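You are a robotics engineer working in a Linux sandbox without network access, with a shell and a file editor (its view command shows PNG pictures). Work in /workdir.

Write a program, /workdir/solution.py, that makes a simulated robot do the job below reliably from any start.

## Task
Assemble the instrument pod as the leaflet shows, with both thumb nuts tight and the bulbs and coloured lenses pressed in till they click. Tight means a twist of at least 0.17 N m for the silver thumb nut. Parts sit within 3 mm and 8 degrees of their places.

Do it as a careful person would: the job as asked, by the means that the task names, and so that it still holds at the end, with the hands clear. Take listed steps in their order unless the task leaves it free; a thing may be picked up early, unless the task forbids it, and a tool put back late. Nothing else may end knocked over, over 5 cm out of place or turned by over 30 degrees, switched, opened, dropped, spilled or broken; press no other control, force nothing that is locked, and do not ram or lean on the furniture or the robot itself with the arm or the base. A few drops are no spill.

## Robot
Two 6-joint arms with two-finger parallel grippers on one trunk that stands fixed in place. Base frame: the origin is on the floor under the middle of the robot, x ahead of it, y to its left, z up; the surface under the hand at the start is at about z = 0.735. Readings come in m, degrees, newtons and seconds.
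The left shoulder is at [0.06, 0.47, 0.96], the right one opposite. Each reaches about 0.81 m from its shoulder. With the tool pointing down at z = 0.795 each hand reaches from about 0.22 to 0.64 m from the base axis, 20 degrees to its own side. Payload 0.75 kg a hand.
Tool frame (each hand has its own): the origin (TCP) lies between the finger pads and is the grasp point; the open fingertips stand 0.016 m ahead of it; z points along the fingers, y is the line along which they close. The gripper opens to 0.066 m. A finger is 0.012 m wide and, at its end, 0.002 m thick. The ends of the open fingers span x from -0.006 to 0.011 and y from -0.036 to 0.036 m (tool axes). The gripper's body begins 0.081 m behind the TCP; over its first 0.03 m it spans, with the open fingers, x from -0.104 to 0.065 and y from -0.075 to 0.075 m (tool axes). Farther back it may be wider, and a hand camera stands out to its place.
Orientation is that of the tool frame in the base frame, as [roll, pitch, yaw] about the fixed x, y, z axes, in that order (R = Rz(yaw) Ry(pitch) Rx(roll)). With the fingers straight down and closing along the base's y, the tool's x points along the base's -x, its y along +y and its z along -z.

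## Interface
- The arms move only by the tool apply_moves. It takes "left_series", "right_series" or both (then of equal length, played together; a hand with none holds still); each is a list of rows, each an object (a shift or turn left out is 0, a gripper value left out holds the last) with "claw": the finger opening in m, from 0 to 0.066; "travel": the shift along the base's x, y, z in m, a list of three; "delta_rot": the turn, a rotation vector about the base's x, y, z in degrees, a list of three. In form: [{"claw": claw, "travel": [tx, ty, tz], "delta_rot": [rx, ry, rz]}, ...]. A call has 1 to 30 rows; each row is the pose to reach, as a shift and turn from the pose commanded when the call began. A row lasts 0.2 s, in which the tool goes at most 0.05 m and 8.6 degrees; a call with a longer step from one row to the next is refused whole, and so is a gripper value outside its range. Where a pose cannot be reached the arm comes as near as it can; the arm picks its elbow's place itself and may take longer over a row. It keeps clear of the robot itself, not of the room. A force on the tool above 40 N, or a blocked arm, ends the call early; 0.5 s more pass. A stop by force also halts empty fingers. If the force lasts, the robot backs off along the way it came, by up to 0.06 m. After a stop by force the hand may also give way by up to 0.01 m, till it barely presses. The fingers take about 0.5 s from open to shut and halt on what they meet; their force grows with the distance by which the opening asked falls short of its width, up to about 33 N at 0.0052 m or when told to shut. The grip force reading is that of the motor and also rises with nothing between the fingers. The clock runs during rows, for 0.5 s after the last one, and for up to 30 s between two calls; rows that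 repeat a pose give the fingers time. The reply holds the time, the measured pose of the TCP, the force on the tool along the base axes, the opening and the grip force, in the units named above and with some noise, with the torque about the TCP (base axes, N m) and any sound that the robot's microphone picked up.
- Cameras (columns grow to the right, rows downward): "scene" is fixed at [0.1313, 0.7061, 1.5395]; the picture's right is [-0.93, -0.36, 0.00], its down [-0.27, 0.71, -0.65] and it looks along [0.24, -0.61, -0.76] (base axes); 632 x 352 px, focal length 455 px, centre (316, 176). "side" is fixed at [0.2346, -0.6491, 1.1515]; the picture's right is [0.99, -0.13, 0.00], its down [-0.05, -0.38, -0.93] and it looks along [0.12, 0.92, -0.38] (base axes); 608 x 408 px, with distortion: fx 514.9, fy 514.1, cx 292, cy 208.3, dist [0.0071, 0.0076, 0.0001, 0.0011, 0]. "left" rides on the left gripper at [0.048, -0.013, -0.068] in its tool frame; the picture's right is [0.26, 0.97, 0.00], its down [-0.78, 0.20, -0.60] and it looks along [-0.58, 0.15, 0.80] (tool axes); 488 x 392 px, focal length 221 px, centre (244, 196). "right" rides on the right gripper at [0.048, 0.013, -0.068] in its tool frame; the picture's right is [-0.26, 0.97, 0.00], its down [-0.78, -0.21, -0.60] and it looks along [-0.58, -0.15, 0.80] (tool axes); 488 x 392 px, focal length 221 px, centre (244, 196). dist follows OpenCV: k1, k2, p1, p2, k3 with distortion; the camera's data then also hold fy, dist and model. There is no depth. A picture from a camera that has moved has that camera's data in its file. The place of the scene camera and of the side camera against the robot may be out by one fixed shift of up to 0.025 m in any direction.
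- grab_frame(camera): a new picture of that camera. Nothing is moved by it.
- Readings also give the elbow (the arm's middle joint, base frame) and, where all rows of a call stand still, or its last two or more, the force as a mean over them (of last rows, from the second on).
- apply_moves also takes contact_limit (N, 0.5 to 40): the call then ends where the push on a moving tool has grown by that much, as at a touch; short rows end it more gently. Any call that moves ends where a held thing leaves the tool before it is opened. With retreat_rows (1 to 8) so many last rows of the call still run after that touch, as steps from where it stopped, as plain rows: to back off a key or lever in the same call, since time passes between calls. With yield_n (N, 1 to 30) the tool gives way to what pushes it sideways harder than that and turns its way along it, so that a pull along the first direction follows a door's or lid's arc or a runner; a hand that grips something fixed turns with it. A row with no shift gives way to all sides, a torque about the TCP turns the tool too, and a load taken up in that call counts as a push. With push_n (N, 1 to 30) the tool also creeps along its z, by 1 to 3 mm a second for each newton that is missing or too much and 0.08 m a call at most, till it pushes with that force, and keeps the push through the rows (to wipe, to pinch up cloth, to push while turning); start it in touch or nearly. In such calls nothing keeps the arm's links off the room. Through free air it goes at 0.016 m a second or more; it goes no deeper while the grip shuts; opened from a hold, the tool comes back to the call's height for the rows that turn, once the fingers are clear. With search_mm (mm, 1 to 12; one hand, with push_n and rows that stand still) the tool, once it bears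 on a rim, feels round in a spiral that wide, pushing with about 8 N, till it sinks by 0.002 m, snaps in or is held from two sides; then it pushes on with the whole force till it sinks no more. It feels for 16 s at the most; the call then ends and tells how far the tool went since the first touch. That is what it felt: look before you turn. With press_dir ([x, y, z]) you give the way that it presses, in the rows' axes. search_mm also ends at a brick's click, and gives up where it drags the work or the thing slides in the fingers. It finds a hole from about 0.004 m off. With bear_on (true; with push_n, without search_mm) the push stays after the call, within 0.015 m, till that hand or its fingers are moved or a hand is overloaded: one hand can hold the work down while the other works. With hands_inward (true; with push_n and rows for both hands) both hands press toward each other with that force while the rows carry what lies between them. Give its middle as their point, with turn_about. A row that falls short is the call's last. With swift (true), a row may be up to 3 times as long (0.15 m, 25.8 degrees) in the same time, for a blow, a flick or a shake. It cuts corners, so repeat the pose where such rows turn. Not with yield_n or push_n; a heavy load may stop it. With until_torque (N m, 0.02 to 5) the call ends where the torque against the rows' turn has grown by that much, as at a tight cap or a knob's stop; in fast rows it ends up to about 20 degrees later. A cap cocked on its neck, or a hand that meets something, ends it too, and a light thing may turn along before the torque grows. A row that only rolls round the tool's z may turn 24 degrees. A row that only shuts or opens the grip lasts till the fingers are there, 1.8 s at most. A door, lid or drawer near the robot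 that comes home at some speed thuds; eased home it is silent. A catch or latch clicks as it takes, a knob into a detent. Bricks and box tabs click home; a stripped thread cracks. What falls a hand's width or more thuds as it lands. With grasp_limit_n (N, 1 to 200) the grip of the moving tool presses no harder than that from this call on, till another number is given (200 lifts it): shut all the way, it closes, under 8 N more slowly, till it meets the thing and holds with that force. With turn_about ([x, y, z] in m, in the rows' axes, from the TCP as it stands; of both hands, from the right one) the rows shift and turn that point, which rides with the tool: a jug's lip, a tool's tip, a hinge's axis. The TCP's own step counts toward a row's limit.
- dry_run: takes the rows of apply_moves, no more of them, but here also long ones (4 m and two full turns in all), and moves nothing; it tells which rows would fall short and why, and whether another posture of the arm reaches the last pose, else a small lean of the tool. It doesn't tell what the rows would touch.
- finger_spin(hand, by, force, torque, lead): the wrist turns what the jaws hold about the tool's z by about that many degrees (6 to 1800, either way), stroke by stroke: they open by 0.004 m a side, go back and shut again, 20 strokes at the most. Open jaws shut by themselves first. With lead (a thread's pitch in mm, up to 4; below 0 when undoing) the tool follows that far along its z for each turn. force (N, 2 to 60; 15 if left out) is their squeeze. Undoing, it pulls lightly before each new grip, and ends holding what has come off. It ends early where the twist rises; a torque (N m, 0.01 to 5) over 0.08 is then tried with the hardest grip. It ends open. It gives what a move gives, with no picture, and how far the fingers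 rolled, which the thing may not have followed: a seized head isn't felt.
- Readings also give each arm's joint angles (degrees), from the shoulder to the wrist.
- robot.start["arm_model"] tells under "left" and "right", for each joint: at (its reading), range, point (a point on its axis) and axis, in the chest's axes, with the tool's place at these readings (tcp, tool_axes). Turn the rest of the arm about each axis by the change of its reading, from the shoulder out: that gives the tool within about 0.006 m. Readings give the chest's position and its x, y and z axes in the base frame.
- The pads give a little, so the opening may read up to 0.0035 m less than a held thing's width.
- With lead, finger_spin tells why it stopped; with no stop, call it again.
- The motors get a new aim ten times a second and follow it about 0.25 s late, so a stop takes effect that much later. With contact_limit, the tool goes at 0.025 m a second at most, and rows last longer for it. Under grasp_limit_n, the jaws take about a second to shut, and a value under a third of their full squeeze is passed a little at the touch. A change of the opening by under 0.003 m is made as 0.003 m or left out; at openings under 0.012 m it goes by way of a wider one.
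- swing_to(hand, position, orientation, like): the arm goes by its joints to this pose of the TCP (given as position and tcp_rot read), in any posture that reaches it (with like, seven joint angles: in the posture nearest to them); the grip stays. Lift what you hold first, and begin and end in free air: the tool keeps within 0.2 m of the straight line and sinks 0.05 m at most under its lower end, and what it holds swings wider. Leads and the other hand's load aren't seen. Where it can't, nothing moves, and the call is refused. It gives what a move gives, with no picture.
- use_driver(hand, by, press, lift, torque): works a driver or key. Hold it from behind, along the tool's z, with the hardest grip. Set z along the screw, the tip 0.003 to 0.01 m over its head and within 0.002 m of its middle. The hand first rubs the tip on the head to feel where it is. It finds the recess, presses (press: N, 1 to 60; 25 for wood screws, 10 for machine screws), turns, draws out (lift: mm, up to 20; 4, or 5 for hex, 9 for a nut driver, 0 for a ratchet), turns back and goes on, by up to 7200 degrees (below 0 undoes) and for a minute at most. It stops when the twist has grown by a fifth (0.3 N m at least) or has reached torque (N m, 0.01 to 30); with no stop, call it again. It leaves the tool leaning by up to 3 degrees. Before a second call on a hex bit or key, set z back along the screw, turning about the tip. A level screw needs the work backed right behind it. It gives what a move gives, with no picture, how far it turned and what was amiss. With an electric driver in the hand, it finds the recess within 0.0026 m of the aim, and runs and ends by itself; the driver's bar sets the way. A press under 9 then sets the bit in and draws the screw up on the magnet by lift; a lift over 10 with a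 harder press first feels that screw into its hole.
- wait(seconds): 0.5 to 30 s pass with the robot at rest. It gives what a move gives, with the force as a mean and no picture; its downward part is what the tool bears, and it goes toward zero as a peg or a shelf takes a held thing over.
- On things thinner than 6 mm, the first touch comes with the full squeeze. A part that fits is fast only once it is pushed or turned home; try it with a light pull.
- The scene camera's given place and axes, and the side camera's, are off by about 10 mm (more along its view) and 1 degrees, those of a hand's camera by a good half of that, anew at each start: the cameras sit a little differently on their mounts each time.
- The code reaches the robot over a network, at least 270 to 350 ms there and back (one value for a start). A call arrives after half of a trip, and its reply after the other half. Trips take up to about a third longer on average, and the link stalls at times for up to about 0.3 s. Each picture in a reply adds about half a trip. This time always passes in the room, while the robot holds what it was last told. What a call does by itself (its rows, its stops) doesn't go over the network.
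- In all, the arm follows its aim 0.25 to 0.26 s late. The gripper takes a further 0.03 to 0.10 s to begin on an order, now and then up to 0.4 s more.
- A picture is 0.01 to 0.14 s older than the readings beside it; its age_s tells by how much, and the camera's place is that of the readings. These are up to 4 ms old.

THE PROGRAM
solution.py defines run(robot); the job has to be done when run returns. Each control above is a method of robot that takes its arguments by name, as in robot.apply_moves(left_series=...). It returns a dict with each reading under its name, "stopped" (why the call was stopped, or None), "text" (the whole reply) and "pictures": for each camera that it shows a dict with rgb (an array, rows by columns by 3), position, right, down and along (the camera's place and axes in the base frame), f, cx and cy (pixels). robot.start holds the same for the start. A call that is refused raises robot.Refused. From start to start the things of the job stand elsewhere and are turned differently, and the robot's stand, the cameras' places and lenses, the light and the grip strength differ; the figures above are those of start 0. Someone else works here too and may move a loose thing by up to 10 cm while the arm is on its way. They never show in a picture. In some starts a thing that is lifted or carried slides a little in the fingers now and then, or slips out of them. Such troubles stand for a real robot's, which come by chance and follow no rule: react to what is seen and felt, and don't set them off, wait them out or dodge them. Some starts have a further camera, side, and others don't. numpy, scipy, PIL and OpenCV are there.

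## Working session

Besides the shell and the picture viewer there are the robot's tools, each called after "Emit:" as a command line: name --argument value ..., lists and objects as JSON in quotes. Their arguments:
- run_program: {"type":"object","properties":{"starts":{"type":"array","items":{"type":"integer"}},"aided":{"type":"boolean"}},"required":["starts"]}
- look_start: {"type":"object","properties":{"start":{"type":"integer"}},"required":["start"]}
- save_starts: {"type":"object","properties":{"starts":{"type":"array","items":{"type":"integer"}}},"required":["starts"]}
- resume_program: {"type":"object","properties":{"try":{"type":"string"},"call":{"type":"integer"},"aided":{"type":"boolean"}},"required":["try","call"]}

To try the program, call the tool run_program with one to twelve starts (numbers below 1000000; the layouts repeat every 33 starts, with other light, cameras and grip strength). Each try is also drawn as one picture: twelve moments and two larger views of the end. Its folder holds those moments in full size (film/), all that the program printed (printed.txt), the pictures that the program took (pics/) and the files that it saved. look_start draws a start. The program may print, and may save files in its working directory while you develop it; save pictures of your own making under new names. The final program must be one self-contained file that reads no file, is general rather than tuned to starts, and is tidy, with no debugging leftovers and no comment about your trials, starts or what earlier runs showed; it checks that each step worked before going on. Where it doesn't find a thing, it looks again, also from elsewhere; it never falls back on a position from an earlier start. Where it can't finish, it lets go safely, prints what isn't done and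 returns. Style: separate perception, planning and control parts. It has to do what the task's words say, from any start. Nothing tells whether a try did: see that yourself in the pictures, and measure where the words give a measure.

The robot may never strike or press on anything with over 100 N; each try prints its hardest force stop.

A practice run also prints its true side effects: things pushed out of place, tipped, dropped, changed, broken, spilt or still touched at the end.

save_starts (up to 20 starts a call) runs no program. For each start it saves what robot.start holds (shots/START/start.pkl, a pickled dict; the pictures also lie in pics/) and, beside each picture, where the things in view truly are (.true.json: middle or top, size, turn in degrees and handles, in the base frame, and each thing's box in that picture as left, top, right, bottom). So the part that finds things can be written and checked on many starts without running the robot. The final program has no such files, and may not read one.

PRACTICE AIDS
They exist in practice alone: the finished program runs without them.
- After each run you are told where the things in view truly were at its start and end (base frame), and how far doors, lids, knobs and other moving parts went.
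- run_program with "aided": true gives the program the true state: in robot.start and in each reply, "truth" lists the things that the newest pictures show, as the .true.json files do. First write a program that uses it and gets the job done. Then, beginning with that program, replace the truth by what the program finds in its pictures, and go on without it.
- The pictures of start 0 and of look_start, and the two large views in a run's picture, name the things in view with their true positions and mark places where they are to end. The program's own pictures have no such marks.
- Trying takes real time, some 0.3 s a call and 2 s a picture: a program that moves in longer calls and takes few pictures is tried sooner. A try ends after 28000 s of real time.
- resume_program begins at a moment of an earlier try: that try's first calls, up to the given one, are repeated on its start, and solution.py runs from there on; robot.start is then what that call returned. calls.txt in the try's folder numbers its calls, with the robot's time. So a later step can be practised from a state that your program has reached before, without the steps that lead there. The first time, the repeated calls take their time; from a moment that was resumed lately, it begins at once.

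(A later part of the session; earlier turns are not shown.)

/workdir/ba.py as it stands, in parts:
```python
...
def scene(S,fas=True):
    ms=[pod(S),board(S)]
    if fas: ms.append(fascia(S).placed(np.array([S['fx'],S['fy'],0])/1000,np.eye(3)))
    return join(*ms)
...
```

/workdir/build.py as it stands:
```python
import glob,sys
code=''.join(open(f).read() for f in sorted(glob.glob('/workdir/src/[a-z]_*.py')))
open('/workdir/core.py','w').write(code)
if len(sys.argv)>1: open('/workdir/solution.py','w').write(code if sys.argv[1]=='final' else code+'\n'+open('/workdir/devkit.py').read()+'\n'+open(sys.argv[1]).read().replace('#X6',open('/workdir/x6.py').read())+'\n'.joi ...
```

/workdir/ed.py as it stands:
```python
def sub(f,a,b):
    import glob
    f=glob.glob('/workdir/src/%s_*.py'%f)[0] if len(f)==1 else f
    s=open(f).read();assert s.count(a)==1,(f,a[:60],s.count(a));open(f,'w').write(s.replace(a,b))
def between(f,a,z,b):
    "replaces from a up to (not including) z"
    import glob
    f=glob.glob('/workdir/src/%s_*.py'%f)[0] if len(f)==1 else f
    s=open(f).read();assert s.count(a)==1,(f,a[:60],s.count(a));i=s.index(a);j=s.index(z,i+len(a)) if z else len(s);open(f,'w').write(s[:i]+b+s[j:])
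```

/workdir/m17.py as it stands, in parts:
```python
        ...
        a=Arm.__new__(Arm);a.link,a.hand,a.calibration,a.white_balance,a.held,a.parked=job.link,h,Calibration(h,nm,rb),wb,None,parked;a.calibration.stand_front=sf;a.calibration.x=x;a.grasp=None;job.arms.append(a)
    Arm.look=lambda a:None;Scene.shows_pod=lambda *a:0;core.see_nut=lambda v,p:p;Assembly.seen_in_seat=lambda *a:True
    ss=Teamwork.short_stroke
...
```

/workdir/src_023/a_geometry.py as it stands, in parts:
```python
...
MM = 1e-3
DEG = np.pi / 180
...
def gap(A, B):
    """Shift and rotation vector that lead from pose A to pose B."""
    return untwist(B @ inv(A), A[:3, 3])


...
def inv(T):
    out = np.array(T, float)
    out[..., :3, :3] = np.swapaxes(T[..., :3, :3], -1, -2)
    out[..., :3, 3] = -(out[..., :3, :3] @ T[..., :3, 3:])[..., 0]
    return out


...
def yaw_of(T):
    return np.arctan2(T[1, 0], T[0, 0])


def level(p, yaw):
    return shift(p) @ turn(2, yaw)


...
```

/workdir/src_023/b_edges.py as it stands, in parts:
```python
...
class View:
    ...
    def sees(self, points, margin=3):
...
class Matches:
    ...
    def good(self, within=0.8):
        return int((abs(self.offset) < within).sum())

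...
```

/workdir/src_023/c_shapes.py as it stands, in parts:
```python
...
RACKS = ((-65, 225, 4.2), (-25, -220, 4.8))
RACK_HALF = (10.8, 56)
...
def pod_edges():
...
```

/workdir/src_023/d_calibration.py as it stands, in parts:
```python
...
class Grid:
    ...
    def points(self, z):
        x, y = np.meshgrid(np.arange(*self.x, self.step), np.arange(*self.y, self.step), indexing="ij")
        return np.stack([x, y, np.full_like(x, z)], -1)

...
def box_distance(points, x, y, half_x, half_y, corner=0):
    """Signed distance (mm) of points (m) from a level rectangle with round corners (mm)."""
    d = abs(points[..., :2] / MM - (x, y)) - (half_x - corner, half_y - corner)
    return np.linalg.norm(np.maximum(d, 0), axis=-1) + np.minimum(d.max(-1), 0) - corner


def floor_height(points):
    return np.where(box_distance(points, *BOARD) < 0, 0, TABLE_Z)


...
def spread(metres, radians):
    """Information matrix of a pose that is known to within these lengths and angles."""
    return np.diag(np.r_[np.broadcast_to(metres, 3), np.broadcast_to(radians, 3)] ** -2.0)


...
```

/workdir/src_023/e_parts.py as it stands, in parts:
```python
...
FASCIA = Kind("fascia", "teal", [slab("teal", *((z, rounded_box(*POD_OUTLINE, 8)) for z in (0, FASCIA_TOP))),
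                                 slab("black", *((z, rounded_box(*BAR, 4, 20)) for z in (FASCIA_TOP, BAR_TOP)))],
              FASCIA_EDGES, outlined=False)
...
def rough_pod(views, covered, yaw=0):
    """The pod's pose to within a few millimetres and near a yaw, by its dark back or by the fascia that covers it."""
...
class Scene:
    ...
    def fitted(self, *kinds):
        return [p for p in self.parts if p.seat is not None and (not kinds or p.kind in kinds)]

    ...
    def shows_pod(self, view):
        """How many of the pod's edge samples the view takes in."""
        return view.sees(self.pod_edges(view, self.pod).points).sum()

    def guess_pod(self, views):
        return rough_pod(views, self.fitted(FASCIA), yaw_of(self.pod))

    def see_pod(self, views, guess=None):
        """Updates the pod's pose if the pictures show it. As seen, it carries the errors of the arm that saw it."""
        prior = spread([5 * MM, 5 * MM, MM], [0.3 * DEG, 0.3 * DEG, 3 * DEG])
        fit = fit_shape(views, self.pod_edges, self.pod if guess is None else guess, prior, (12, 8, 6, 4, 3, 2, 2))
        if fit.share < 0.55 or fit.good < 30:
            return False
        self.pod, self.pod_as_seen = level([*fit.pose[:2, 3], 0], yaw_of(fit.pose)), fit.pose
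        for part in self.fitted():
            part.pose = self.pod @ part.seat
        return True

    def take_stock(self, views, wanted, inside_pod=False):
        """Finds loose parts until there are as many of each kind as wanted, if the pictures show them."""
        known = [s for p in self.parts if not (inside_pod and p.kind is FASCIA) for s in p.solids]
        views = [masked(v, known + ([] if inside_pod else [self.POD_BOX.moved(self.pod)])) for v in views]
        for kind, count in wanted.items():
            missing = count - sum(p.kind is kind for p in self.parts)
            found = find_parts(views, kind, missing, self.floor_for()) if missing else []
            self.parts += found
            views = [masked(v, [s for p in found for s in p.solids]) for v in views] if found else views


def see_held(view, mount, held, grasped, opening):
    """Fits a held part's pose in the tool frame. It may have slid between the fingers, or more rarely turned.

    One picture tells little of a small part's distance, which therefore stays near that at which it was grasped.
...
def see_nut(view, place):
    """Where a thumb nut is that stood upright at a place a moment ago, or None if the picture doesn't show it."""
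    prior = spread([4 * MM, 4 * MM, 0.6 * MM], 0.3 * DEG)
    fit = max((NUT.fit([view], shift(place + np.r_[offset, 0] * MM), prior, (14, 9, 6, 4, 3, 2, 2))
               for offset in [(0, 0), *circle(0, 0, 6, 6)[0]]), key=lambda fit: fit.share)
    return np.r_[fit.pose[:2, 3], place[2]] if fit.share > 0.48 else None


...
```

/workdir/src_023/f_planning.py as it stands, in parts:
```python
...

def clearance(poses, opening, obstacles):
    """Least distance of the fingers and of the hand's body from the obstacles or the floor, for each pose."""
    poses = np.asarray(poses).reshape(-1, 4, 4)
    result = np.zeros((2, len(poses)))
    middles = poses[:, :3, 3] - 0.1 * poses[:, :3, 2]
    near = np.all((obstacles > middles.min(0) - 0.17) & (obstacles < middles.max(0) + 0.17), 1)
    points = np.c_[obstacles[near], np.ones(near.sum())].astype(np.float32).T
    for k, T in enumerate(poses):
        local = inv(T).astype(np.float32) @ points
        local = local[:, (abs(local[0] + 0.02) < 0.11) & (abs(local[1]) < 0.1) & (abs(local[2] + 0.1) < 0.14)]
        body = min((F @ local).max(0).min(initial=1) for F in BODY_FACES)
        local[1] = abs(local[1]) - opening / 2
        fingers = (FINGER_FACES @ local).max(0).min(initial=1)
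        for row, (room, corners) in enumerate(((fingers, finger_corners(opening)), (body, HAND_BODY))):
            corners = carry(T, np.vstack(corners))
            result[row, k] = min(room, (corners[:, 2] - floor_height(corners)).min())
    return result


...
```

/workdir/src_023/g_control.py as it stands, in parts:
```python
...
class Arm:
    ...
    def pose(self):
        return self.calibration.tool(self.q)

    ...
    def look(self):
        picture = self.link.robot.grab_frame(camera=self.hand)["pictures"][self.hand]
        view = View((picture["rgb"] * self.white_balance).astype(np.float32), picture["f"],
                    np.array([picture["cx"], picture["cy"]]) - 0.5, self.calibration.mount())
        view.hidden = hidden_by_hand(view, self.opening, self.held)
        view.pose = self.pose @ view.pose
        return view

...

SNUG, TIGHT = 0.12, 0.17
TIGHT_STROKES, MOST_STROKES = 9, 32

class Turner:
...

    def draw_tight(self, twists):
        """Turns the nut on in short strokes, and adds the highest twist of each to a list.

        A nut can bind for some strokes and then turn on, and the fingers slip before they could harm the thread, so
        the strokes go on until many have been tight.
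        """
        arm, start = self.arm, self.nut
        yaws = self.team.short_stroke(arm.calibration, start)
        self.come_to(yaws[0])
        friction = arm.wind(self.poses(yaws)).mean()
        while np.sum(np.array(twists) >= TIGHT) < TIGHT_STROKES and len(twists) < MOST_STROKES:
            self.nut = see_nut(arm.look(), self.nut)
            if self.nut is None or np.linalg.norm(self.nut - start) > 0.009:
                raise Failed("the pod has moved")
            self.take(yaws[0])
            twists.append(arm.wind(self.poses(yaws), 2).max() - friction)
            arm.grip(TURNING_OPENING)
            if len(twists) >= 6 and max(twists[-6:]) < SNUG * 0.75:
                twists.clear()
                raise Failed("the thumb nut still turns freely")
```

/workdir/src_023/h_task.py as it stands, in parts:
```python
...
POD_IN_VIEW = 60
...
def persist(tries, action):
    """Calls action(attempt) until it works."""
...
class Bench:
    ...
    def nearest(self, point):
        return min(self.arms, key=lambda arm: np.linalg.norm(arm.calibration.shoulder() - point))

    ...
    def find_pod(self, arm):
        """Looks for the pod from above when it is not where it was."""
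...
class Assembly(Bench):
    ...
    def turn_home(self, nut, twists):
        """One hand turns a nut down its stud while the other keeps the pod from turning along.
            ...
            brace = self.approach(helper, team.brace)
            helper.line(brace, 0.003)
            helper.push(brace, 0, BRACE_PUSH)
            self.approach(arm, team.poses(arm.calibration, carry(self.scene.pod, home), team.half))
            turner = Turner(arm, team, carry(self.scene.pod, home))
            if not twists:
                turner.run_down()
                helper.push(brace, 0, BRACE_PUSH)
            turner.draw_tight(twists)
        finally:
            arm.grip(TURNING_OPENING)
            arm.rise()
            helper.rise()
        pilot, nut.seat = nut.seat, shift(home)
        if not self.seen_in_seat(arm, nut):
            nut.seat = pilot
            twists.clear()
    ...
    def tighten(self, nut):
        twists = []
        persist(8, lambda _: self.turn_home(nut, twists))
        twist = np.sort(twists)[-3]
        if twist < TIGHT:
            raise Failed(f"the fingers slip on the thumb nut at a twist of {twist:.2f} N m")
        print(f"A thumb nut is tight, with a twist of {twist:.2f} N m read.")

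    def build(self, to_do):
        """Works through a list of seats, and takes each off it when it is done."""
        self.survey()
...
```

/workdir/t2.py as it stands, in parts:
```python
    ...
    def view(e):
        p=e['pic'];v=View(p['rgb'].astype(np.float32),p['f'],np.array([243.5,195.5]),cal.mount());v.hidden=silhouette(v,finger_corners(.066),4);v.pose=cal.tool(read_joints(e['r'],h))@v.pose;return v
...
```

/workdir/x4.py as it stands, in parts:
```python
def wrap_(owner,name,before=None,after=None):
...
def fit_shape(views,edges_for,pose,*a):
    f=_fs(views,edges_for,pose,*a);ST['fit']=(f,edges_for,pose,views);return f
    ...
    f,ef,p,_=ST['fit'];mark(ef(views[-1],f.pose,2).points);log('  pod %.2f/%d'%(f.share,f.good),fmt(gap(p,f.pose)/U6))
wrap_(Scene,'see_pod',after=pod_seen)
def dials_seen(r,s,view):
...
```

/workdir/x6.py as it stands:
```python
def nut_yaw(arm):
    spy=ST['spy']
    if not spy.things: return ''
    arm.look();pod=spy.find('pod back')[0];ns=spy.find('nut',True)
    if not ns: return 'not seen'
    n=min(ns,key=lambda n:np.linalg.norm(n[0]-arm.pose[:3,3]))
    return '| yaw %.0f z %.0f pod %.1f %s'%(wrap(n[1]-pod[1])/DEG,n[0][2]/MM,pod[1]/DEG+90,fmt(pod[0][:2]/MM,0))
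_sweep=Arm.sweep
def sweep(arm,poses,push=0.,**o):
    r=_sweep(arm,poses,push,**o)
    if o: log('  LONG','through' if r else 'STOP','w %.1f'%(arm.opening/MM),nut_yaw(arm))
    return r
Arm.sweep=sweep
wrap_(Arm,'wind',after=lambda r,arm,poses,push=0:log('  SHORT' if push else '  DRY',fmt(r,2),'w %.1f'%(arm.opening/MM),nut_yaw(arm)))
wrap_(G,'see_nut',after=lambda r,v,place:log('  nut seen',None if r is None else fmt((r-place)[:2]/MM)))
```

View /workdir/v/a.png

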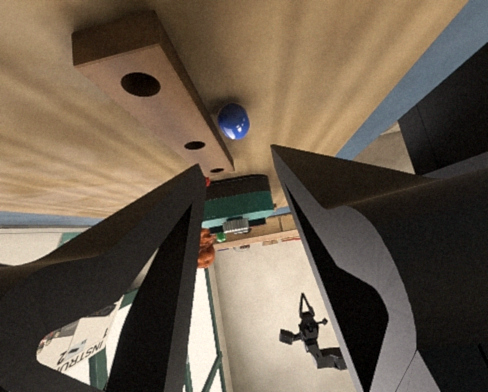

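```bash
cd /workdir && grep -n "def obstacles_for" -A16 src/f_planning.py; grep -n "RACK_HALF\b" src/[a-e]*.py | head -3; grep -n "def floor_height" -A8 src/*.py; grep -n "def rounded_box" -A14 src/c_shapes.py src/b_edges.py; grep -n "POD_POINTS\|def surface\|self.points\b" src/[c-f]*.py | head
```

```text
289:def obstacles_for(scene, part):
290-    """Points on everything but the given part."""
291-    return np.vstack([FIXED_OBSTACLES, carry(scene.pod, POD_SKIN),
292-                      *(carry(p.pose, p.kind.skin) for p in scene.parts if p is not part)])
293-
294-
295-def roomy_opening(tool, width, obstacles, graze):
296-    """The opening with which the hand best comes down to a pose and leaves it, and the cost of the tightness."""
297-    poses = shift(np.outer((0, 0.07, 0.15, 0.4, 1), APPROACH * Z)) @ tool
298-    best = (np.inf, None)
299-    for spare, cost in ((12 * MM, 0), (18 * MM, 0.2), (8 * MM, 0.3), (5 * MM, 1.2)):
300-        opening = min(width + spare, MAX_OPENING)
301-        if cost < best[0]:
302-            fingers, body = clearance(poses, opening, obstacles).min(1)
303-            if fingers > -graze and body > 3 * MM - graze:
304-                best = min(best, (cost + 4 * ramp(fingers, 1.2 * MM, -1.2 * MM) + ramp(body, 10 * MM, 0), opening))
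305-    return best
src/c_shapes.py:11:RACK_HALF = (10.8, 56)
src/c_shapes.py:47:        rack = rounded_box(x, y, *RACK_HALF, 1, 7)
src/e_parts.py:412:        tops = [(shift(np.array([x, y, 0]) * MM), (0, 0, *RACK_HALF), 10) for x, y, _ in RACKS]
src/d_calibration.py:46:def floor_height(points):
src/d_calibration.py-47-    return np.where(box_distance(points, *BOARD) < 0, 0, TABLE_Z)
src/d_calibration.py-48-
src/d_calibration.py-49-
src/d_calibration.py-50-def best_placement(image, grid, pattern, radius, yaws):
src/d_calibration.py-51-    """The level pose at which a pattern (a function of points in its own frame) matches a top view best."""
src/d_calibration.py-52-    n = int(radius / grid.step)
src/d_calibration.py-53-    span = (-n * grid.step, (n + 0.5) * grid.step)
src/d_calibration.py-54-    local = Grid(span, span, grid.step).points(0)
src/b_edges.py:101:def rounded_box(x, y, half_x, half_y, corner, step):
src/b_edges.py-102-    """Outline of a rectangle with round corners, sampled about every step."""
src/b_edges.py-103-    pieces = []
src/b_edges.py-104-    for sign in (1, -1):
src/b_edges.py-105-        for axis, (across, along) in enumerate(((half_x, half_y), (half_y, half_x))):
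src/b_edges.py-106-            n = max(1, round(2 * (along - corner) / step))
src/b_edges.py-107-            t = ((np.arange(n) + 0.5) / n * 2 - 1) * (along - corner)
src/b_edges.py-108-            normal = sign * np.eye(2)[axis]
src/b_edges.py-109-            pieces.append((across * normal + t[:, None] * np.eye(2)[1 - axis], np.tile(normal, (n, 1))))
src/b_edges.py-110-    for k, (sx, sy) in enumerate(((1, 1), (-1, 1), (-1, -1), (1, -1))):
src/b_edges.py-111-        pieces.append(circle(sx * (half_x - corner), sy * (half_y - corner), corner,
src/b_edges.py-112-                             int(1.6 * corner / step), 90 * k, 90 * k + 90))
src/b_edges.py-113-    return np.vstack([p for p, _ in pieces]) + (x, y), np.vstack([n for _, n in pieces])
src/b_edges.py-114-
src/b_edges.py-115-
```

```bash
cd /workdir && grep -n "POD_SKIN" -A4 src/[a-f]*.py | head -20; grep -n "skin" -B1 -A8 src/e_parts.py | sed -n 1,50p
```

```text
src/f_planning.py:286:POD_SKIN = pod_skin()
src/f_planning.py-287-
src/f_planning.py-288-
src/f_planning.py-289-def obstacles_for(scene, part):
src/f_planning.py-290-    """Points on everything but the given part."""
src/f_planning.py:291:    return np.vstack([FIXED_OBSTACLES, carry(scene.pod, POD_SKIN),
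src/f_planning.py-292-                      *(carry(p.pose, p.kind.skin) for p in scene.parts if p is not part)])
src/f_planning.py-293-
src/f_planning.py-294-
src/f_planning.py-295-def roomy_opening(tool, width, obstacles, graze):
53-
54:    def skin(self, step):
55-        """Points spread over the surface."""
56-        points = []
57-        for a, b, c in self.corners[ConvexHull(self.corners).simplices]:
58-            n = int(max(np.linalg.norm(b - a), np.linalg.norm(c - a), np.linalg.norm(c - b)) / step * 1.5) + 1
59-            u, v = np.triu_indices(n + 1)
60-            points.append(a + np.outer(u / n, b - a) + np.outer((v - u) / n, c - a))
61-        points = np.vstack(points)
62-        return points[np.unique(np.round(points / step), axis=0, return_index=True)[1]]
--
124-        self.corners = np.vstack([s.corners for s in self.solids])
125:        self.skin = np.vstack([s.skin(3.5 * MM) for s in self.solids])
126:        self.hull = np.vstack([self.corners[::2], self.skin[::1 + len(self.skin) // 60]])
127-        self.height = self.corners[:, 2].max()
128-        self.radius = max(s.corners[:, 1].max() for s in self.solids)
129-        self.middle = self.height / 2 * Z
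130-        self.keyed = self.needle is not None or not self.outlined
131-        self.lying = shift(self.radius * Z) @ turn(1, np.pi / 2) @ shift(-self.middle)
132-
133-    @cached_property
134-    def probes(self):
--
136-        step = max(self.radius, self.height / 2) / 3
137:        return [(s.tint, s.skin(step) - 0.6 * MM * unit(s.skin(step) - s.corners.mean(0))) for s in self.solids]
138-
139-    def edges(self, view, pose, reach, screens=()):
140-        solids, parts = [s.moved(pose) for s in self.solids] if self.outlined else [], []
141-        for solid in solids:
142-            others = [s for s in solids if s is not solid]
143-            parts.append(outline_edges(view, solid, [*others, *screens], [] if self.banded else others, reach))
144-        for marks, up in ((self.marks, pose[:3, 2]), (self.under_marks, -pose[:3, 2])):
145-            if marks:
```

```bash
cd /workdir && grep -n "^def box_distance" -A6 src/*.py; grep -n "def watch_pod" -A12 src/h_task.py; grep -n "POD_IN_VIEW\|shows_pod" src/*.py; sed -n 1,200p m5.py | head -30
```

```text
src/d_calibration.py:40:def box_distance(points, x, y, half_x, half_y, corner=0):
src/d_calibration.py-41-    """Signed distance (mm) of points (m) from a level rectangle with round corners (mm)."""
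src/d_calibration.py-42-    d = abs(points[..., :2] / MM - (x, y)) - (half_x - corner, half_y - corner)
src/d_calibration.py-43-    return np.linalg.norm(np.maximum(d, 0), axis=-1) + np.minimum(d.max(-1), 0) - corner
src/d_calibration.py-44-
src/d_calibration.py-45-
src/d_calibration.py-46-def floor_height(points):
130:    def watch_pod(self, arm):
131-        """Updates the held part's pose and, as far as the hand's camera sees it past that part, the pod's."""
132-        view = arm.look()
133-        self.check_hold(arm, view)
134-        if arm.held.kind is FASCIA:
135-            if not self.scene.dials_in_place(view):
136-                raise Failed("the pod has moved")
137-        elif self.scene.shows_pod(view) >= POD_IN_VIEW and not self.scene.see_pod([view]):
138-            arm.rise()
139-            self.find_pod(arm)
140-
141-    def sight_pod(self, arm, tool):
142-        """Measures the pod from where the hand will be when it holds the fascia, which hides the pod."""
src/e_parts.py:446:    def shows_pod(self, view):
src/h_task.py:12:POD_IN_VIEW = 60
src/h_task.py:137:        elif self.scene.shows_pod(view) >= POD_IN_VIEW and not self.scene.see_pod([view]):
src/h_task.py:383:        if self.scene.shows_pod(view) >= POD_IN_VIEW and not self.scene.see_pod([view]):
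from dv import *
import time,truth,sys
t0=time.time()
def scene_of(s,flip=0):
    th=truth.things(s)
    b=[t for t in th if 'board' in t['name']][0];W=inv(level([*b['centre'][:2],.745],(b['yaw']+90)*DEG)@shift([-.02,0,0]))
    cals=[]
    for h in SIDE:
        c=Calibration(h,np.eye(4),W);cals.append(c)
    sc=Scene()
    for t in th:
        n=t['name'];K=BULB if 'bulb' in n else NUT if 'nut' in n else FASCIA if 'fascia' in n else GAUGES[0] if 'speed' in n else GAUGES[1] if 'fuel' in n else LENSES[n.split()[0]] if 'lens' in n else None
        if not K: continue
        yaw=t['yaw']*DEG+yaw_of(W)+(90*DEG if K.keyed else 180*DEG if 'lens' in n else 0)+flip*np.pi*(not K.keyed and 80<t['tilt']<100)
        sc.parts.append(Part(K,level(carry(W,t['centre']),yaw)@turn(1,t['tilt']*DEG*(not K.keyed))@shift(-K.middle)))
    for p in sc.parts:
        if not p.kind.keyed: p.pose=settled(p.kind,p.pose[None],sc.floor_for(p))[0]
    return sc,cals
def seats(): return [(s.kind,s.pose) for s in SEATS]
def tl(T): return np.arccos(np.clip(-T[2,2],-1,1))/DEG*np.sign(-T[2,0]+1e-6)
if __name__=='__main__':
  for s in map(int,sys.argv[1:]):
    sc,cals=scene_of(s%100,s//100);out=[];t0=time.time()
    for K,seat in seats():
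        p=[p for p in sc.parts if p.kind is K and p.seat is None][0];o=K.name[:4]+':';worst=0
        for leg in range(4):
            try: tr=plan_transfer(cals,p,seat,obstacles_for(sc,p),([],[]),(0,0))
            except Failed: o+='FAIL%s'%(p.middle/MM).round();worst=99;break
            A=tr.start@tr.grip.approach;r=np.arcsin(abs(A[2,1]))/DEG
            o+='LR'[tr.hand]+'%.0f%s/%.0f%s(%.1f)'%(tl(A),'r%.0f'%r if r>7 else '',tl(tr.goal@tr.grip.tool),'*%.1f'%tr.grip.taking if tr.grip.taking else '',tr.cost);p.pose=tr.goal if tr.final or tr.goal[2,2]>-.1 else level(tr.goal[:3,3]*(1,1,0),np.arctan2(tr.goal[1,2],tr.goal[0,2]))@K.lying;worst=max(worst,tr.cost+5*(tr.grip.taking>0 or r>7))
```

```bash
cd /workdir && cat > a.py <<'EOF'
from ed import *
between('e','    def shows_pod(self, view):','    def take_stock(','''    def guess_pod(self, views):
        return rough_pod(views, self.fitted(FASCIA), yaw_of(self.pod))

    def fit_pod(self, views, guess):
        prior = spread([5 * MM, 5 * MM, MM], [0.3 * DEG, 0.3 * DEG, 3 * DEG])
        return fit_shape(views, self.pod_edges, guess, prior, (12, 8, 6, 4, 3, 2, 2))

    def adopt(self, fit):
        """Takes the pod's pose from a fit, if that is good. As seen, it carries the errors of the arm that saw it."""
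        if fit.share < 0.55 or fit.good < 30:
            return False
        self.pod, self.pod_as_seen = level([*fit.pose[:2, 3], 0], yaw_of(fit.pose)), fit.pose
        for part in self.fitted():
            part.pose = self.pod @ part.seat
        return True

    def see_pod(self, views, guess=None):
        """Updates the pod's pose if the pictures show it."""
        return self.adopt(self.fit_pod(views, self.pod if guess is None else guess))

    def glimpse_pod(self, view, enough=0.55):
        """Updates the pod's pose from a picture that may show little of it. False if the pod is not where it was."""
        if view.sees(self.pod_edges(view, self.pod).points).sum() < 60:
            return True
        fit = self.fit_pod([view], self.pod)
        return self.adopt(fit) or fit.share >= enough

''')
sub('h','POD_IN_VIEW = 60\n','')
sub('h','elif self.scene.shows_pod(view) >= POD_IN_VIEW and not self.scene.see_pod([view]):','elif not self.scene.glimpse_pod(view):')
sub('h','''        view = arm.look()
        if self.scene.shows_pod(view) >= POD_IN_VIEW and not self.scene.see_pod([view]):
            self.find_pod(arm)
        moved = self.scene.pod @ inv(planned) @ tool
        if np.linalg.norm(gap(tool, moved)[:3]) > 0.008:
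''','''        seen = self.scene.glimpse_pod(arm.look(), 0.5)
        moved = self.scene.pod @ inv(planned) @ tool
        if not seen or np.linalg.norm(gap(tool, moved)[:3]) > 0.008:
''')
sub('h','turner.draw_tight(twists)','turner.draw_tight(self.scene, twists)')
sub('h','''        twists = []
        persist(8, lambda _: self.turn_home(nut, twists))
''','''        twists = []

        def attempt(number):
            if number:
                self.find_pod(self.nearest(nut.middle))
            self.turn_home(nut, twists)

        persist(8, attempt)
''')
sub('g','def draw_tight(self, twists):','def draw_tight(self, scene, twists):')
sub('g','''            self.nut = see_nut(arm.look(), self.nut)
            if self.nut is None or np.linalg.norm(self.nut - start) > 0.009:
''','''            view = arm.look()
            self.nut = see_nut(view, self.nut)
            if self.nut is None or np.linalg.norm(self.nut - start) > 0.018 or not scene.glimpse_pod(view, 0.35):
''')
sub('g','TIGHT_STROKES, MOST_STROKES = 9, 32','TIGHT_STROKES, MOST_STROKES = 12, 32')
sub('g','max(twists[-6:]) < SNUG * 0.75','max(twists[-6:]) < SLACK_TWIST')
sub('g','SNUG, TIGHT = 0.12, 0.17','SLACK_TWIST, SNUG, TIGHT = 0.09, 0.12, 0.17')
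sub('f','''def clearance(poses, opening, obstacles):''','''def ground_under(points):
    """The height of the table, the board or a rack under some points."""
    on_rack = np.min([box_distance(points, x, y, *RACK_HALF) for x, y, _ in RACKS], 0) < -1.5
    return np.where(on_rack, 10 * MM, floor_height(points))


def clearance(poses, opening, obstacles):''')
sub('f','(corners[:, 2] - floor_height(corners)).min())\n    return result','(corners[:, 2] - ground_under(corners)).min())\n    return result')
sub('x4.py',"wrap_(Scene,'see_pod',after=pod_seen)","wrap_(Scene,'fit_pod',after=pod_seen)")
sub('m17.py','Scene.shows_pod=lambda *a:0','Scene.glimpse_pod=lambda *a:True')
EOF
python3 a.py; python3 build.py; python3 lint.py | tail -3; python3 m17.py 021_start33; (python3 m5.py $(seq 0 16) > m5c.txt & python3 m5.py $(seq 17 32) > m5d.txt; wait); cat m5c.txt m5d.txt | cut -c1-230
```

```text
unused: []
odd attrs: set()
long: [] 2671
021_start33 7 0 0 108 [-51.25 -55.25 -59.25 -63.25 -67.25] closing vs line 90
A thumb nut is tight, with a twist of 0.20 N m read.
021_start33 8 1 15 60 [31.33 27.33 23.33 19.33 15.33] closing vs line 90
A thumb nut is tight, with a twist of 0.20 N m read.
0 17s red :L38/38*1.0(7.9)L45/-45(0.6)
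1 17s bulb:L15/0*0.8(3.8)L45/-45(1.5)
2 19s red :R30/0*1.8(5.3)R45/-45(0.6)
3 18s blue:R0/0*0.8(2.9)R45/-45(0.6)
4 11s red :R30/0*0.8(3.1)R45/-45(0.7)
5 8s
6 17s
7 28s bulb:L0/0*0.8(3.7)L45/-45(1.4) thum:R-30/0*0.8(3.2)R52/-38(0.6) blue:R0/0*0.8(3.1)R45/-45(0.7)
8 27s bulb:L-15/-15*0.6(3.6)L45/-45(1.4) blue:L22/-35*0.6(4.6)L0/0(2.1)L45/-45(0.6)
9 17s bulb:L-21r15/-15*1.0(5.0)R45/-45(1.6)
10 11s thum:R-33r12/8*0.6(4.1)L38/-52(0.7)
11 22s bulb:L30/30*1.9(4.8)L45/-45(1.1) red :L-15/0*0.8(3.0)L45/-45(0.6)
12 17s bulb:L15/0*0.8(3.8)L45/-45(1.4)
13 20s thum:R45/45*1.0(4.9)R-38/-38(0.7) red :R-30/0*0.8(3.7)R45/-45(0.7)
14 12s
15 11s
16 4s bulb:L47r15/-45(1.6) gree:R23/23*1.3(3.5)R45/-45(0.6)
17 14s thum:R15r15/0(2.6)R52/-38(0.6) red :R30/0*0.8(3.7)R45/-45(0.8)
18 21s
19 9s
20 7s
21 10s
22 13s
23 15s
24 23s bulb:L-30/-30*1.3(4.6)L52/-38(1.4)
25 23s thum:R17r15/8(2.7)R52/-38(0.6) gree:L30/0*0.8(3.1)L45/-45(0.6)
26 8s thum:R49/49*0.6(6.1)L-7/-7(0.0)
27 23s bulb:L15/0*0.8(3.8)L52/-38(1.5)
28 22s bulb:L30/30*1.9(6.5)L52/-38(2.1) bulb:R30/30*1.3(4.9)R52/-38(1.7) gree:L-23/-23*1.3(3.9)L45/-45(0.6)
29 21s
30 13s blue:R-40/45*0.6(3.6)R45/-45(0.7) red :R38/38*1.3(5.1)R45/-45(0.6)
31 25s bulb:L-15/0*0.8(3.2)L38/-52(0.8) gree:R45/45*1.9(4.6)R45/-45(0.6)
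32 17s
```

```bash
cd /workdir && python3 build.py final && cp solution.py final_024.py && cp -r src src_024 && head -40 solution.py && grep -n "open(\|pickle\|/workdir" solution.py
```

```text
import itertools
import re
from contextlib import contextmanager
from dataclasses import dataclass
from functools import cached_property

import cv2
import numpy as np
from scipy.ndimage import gaussian_filter1d
from scipy.spatial import ConvexHull, cKDTree
from scipy.spatial.distance import cdist
from scipy.spatial.transform import Rotation

MM = 1e-3
DEG = np.pi / 180
X, Y, Z = np.eye(3)


class Failed(Exception):
    """A step did not work and cannot be carried on as it stands."""


class Refused(Failed):
    """The robot refused a call, and nothing moved."""


# ======================================================================================
# Geometry. A pose is a 4 x 4 matrix; most functions also take stacks of them.
# ======================================================================================

def turn(axis, angle):
    """Pose that turns about coordinate axis 0, 1 or 2."""
    angle = np.asarray(angle, float)
    i, j = (axis + 1) % 3, (axis + 2) % 3
    T = np.tile(np.eye(4), angle.shape + (1, 1))
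    T[..., i, i] = T[..., j, j] = np.cos(angle)
    T[..., j, i] = np.sin(angle)
    T[..., i, j] = -np.sin(angle)
    return T
```

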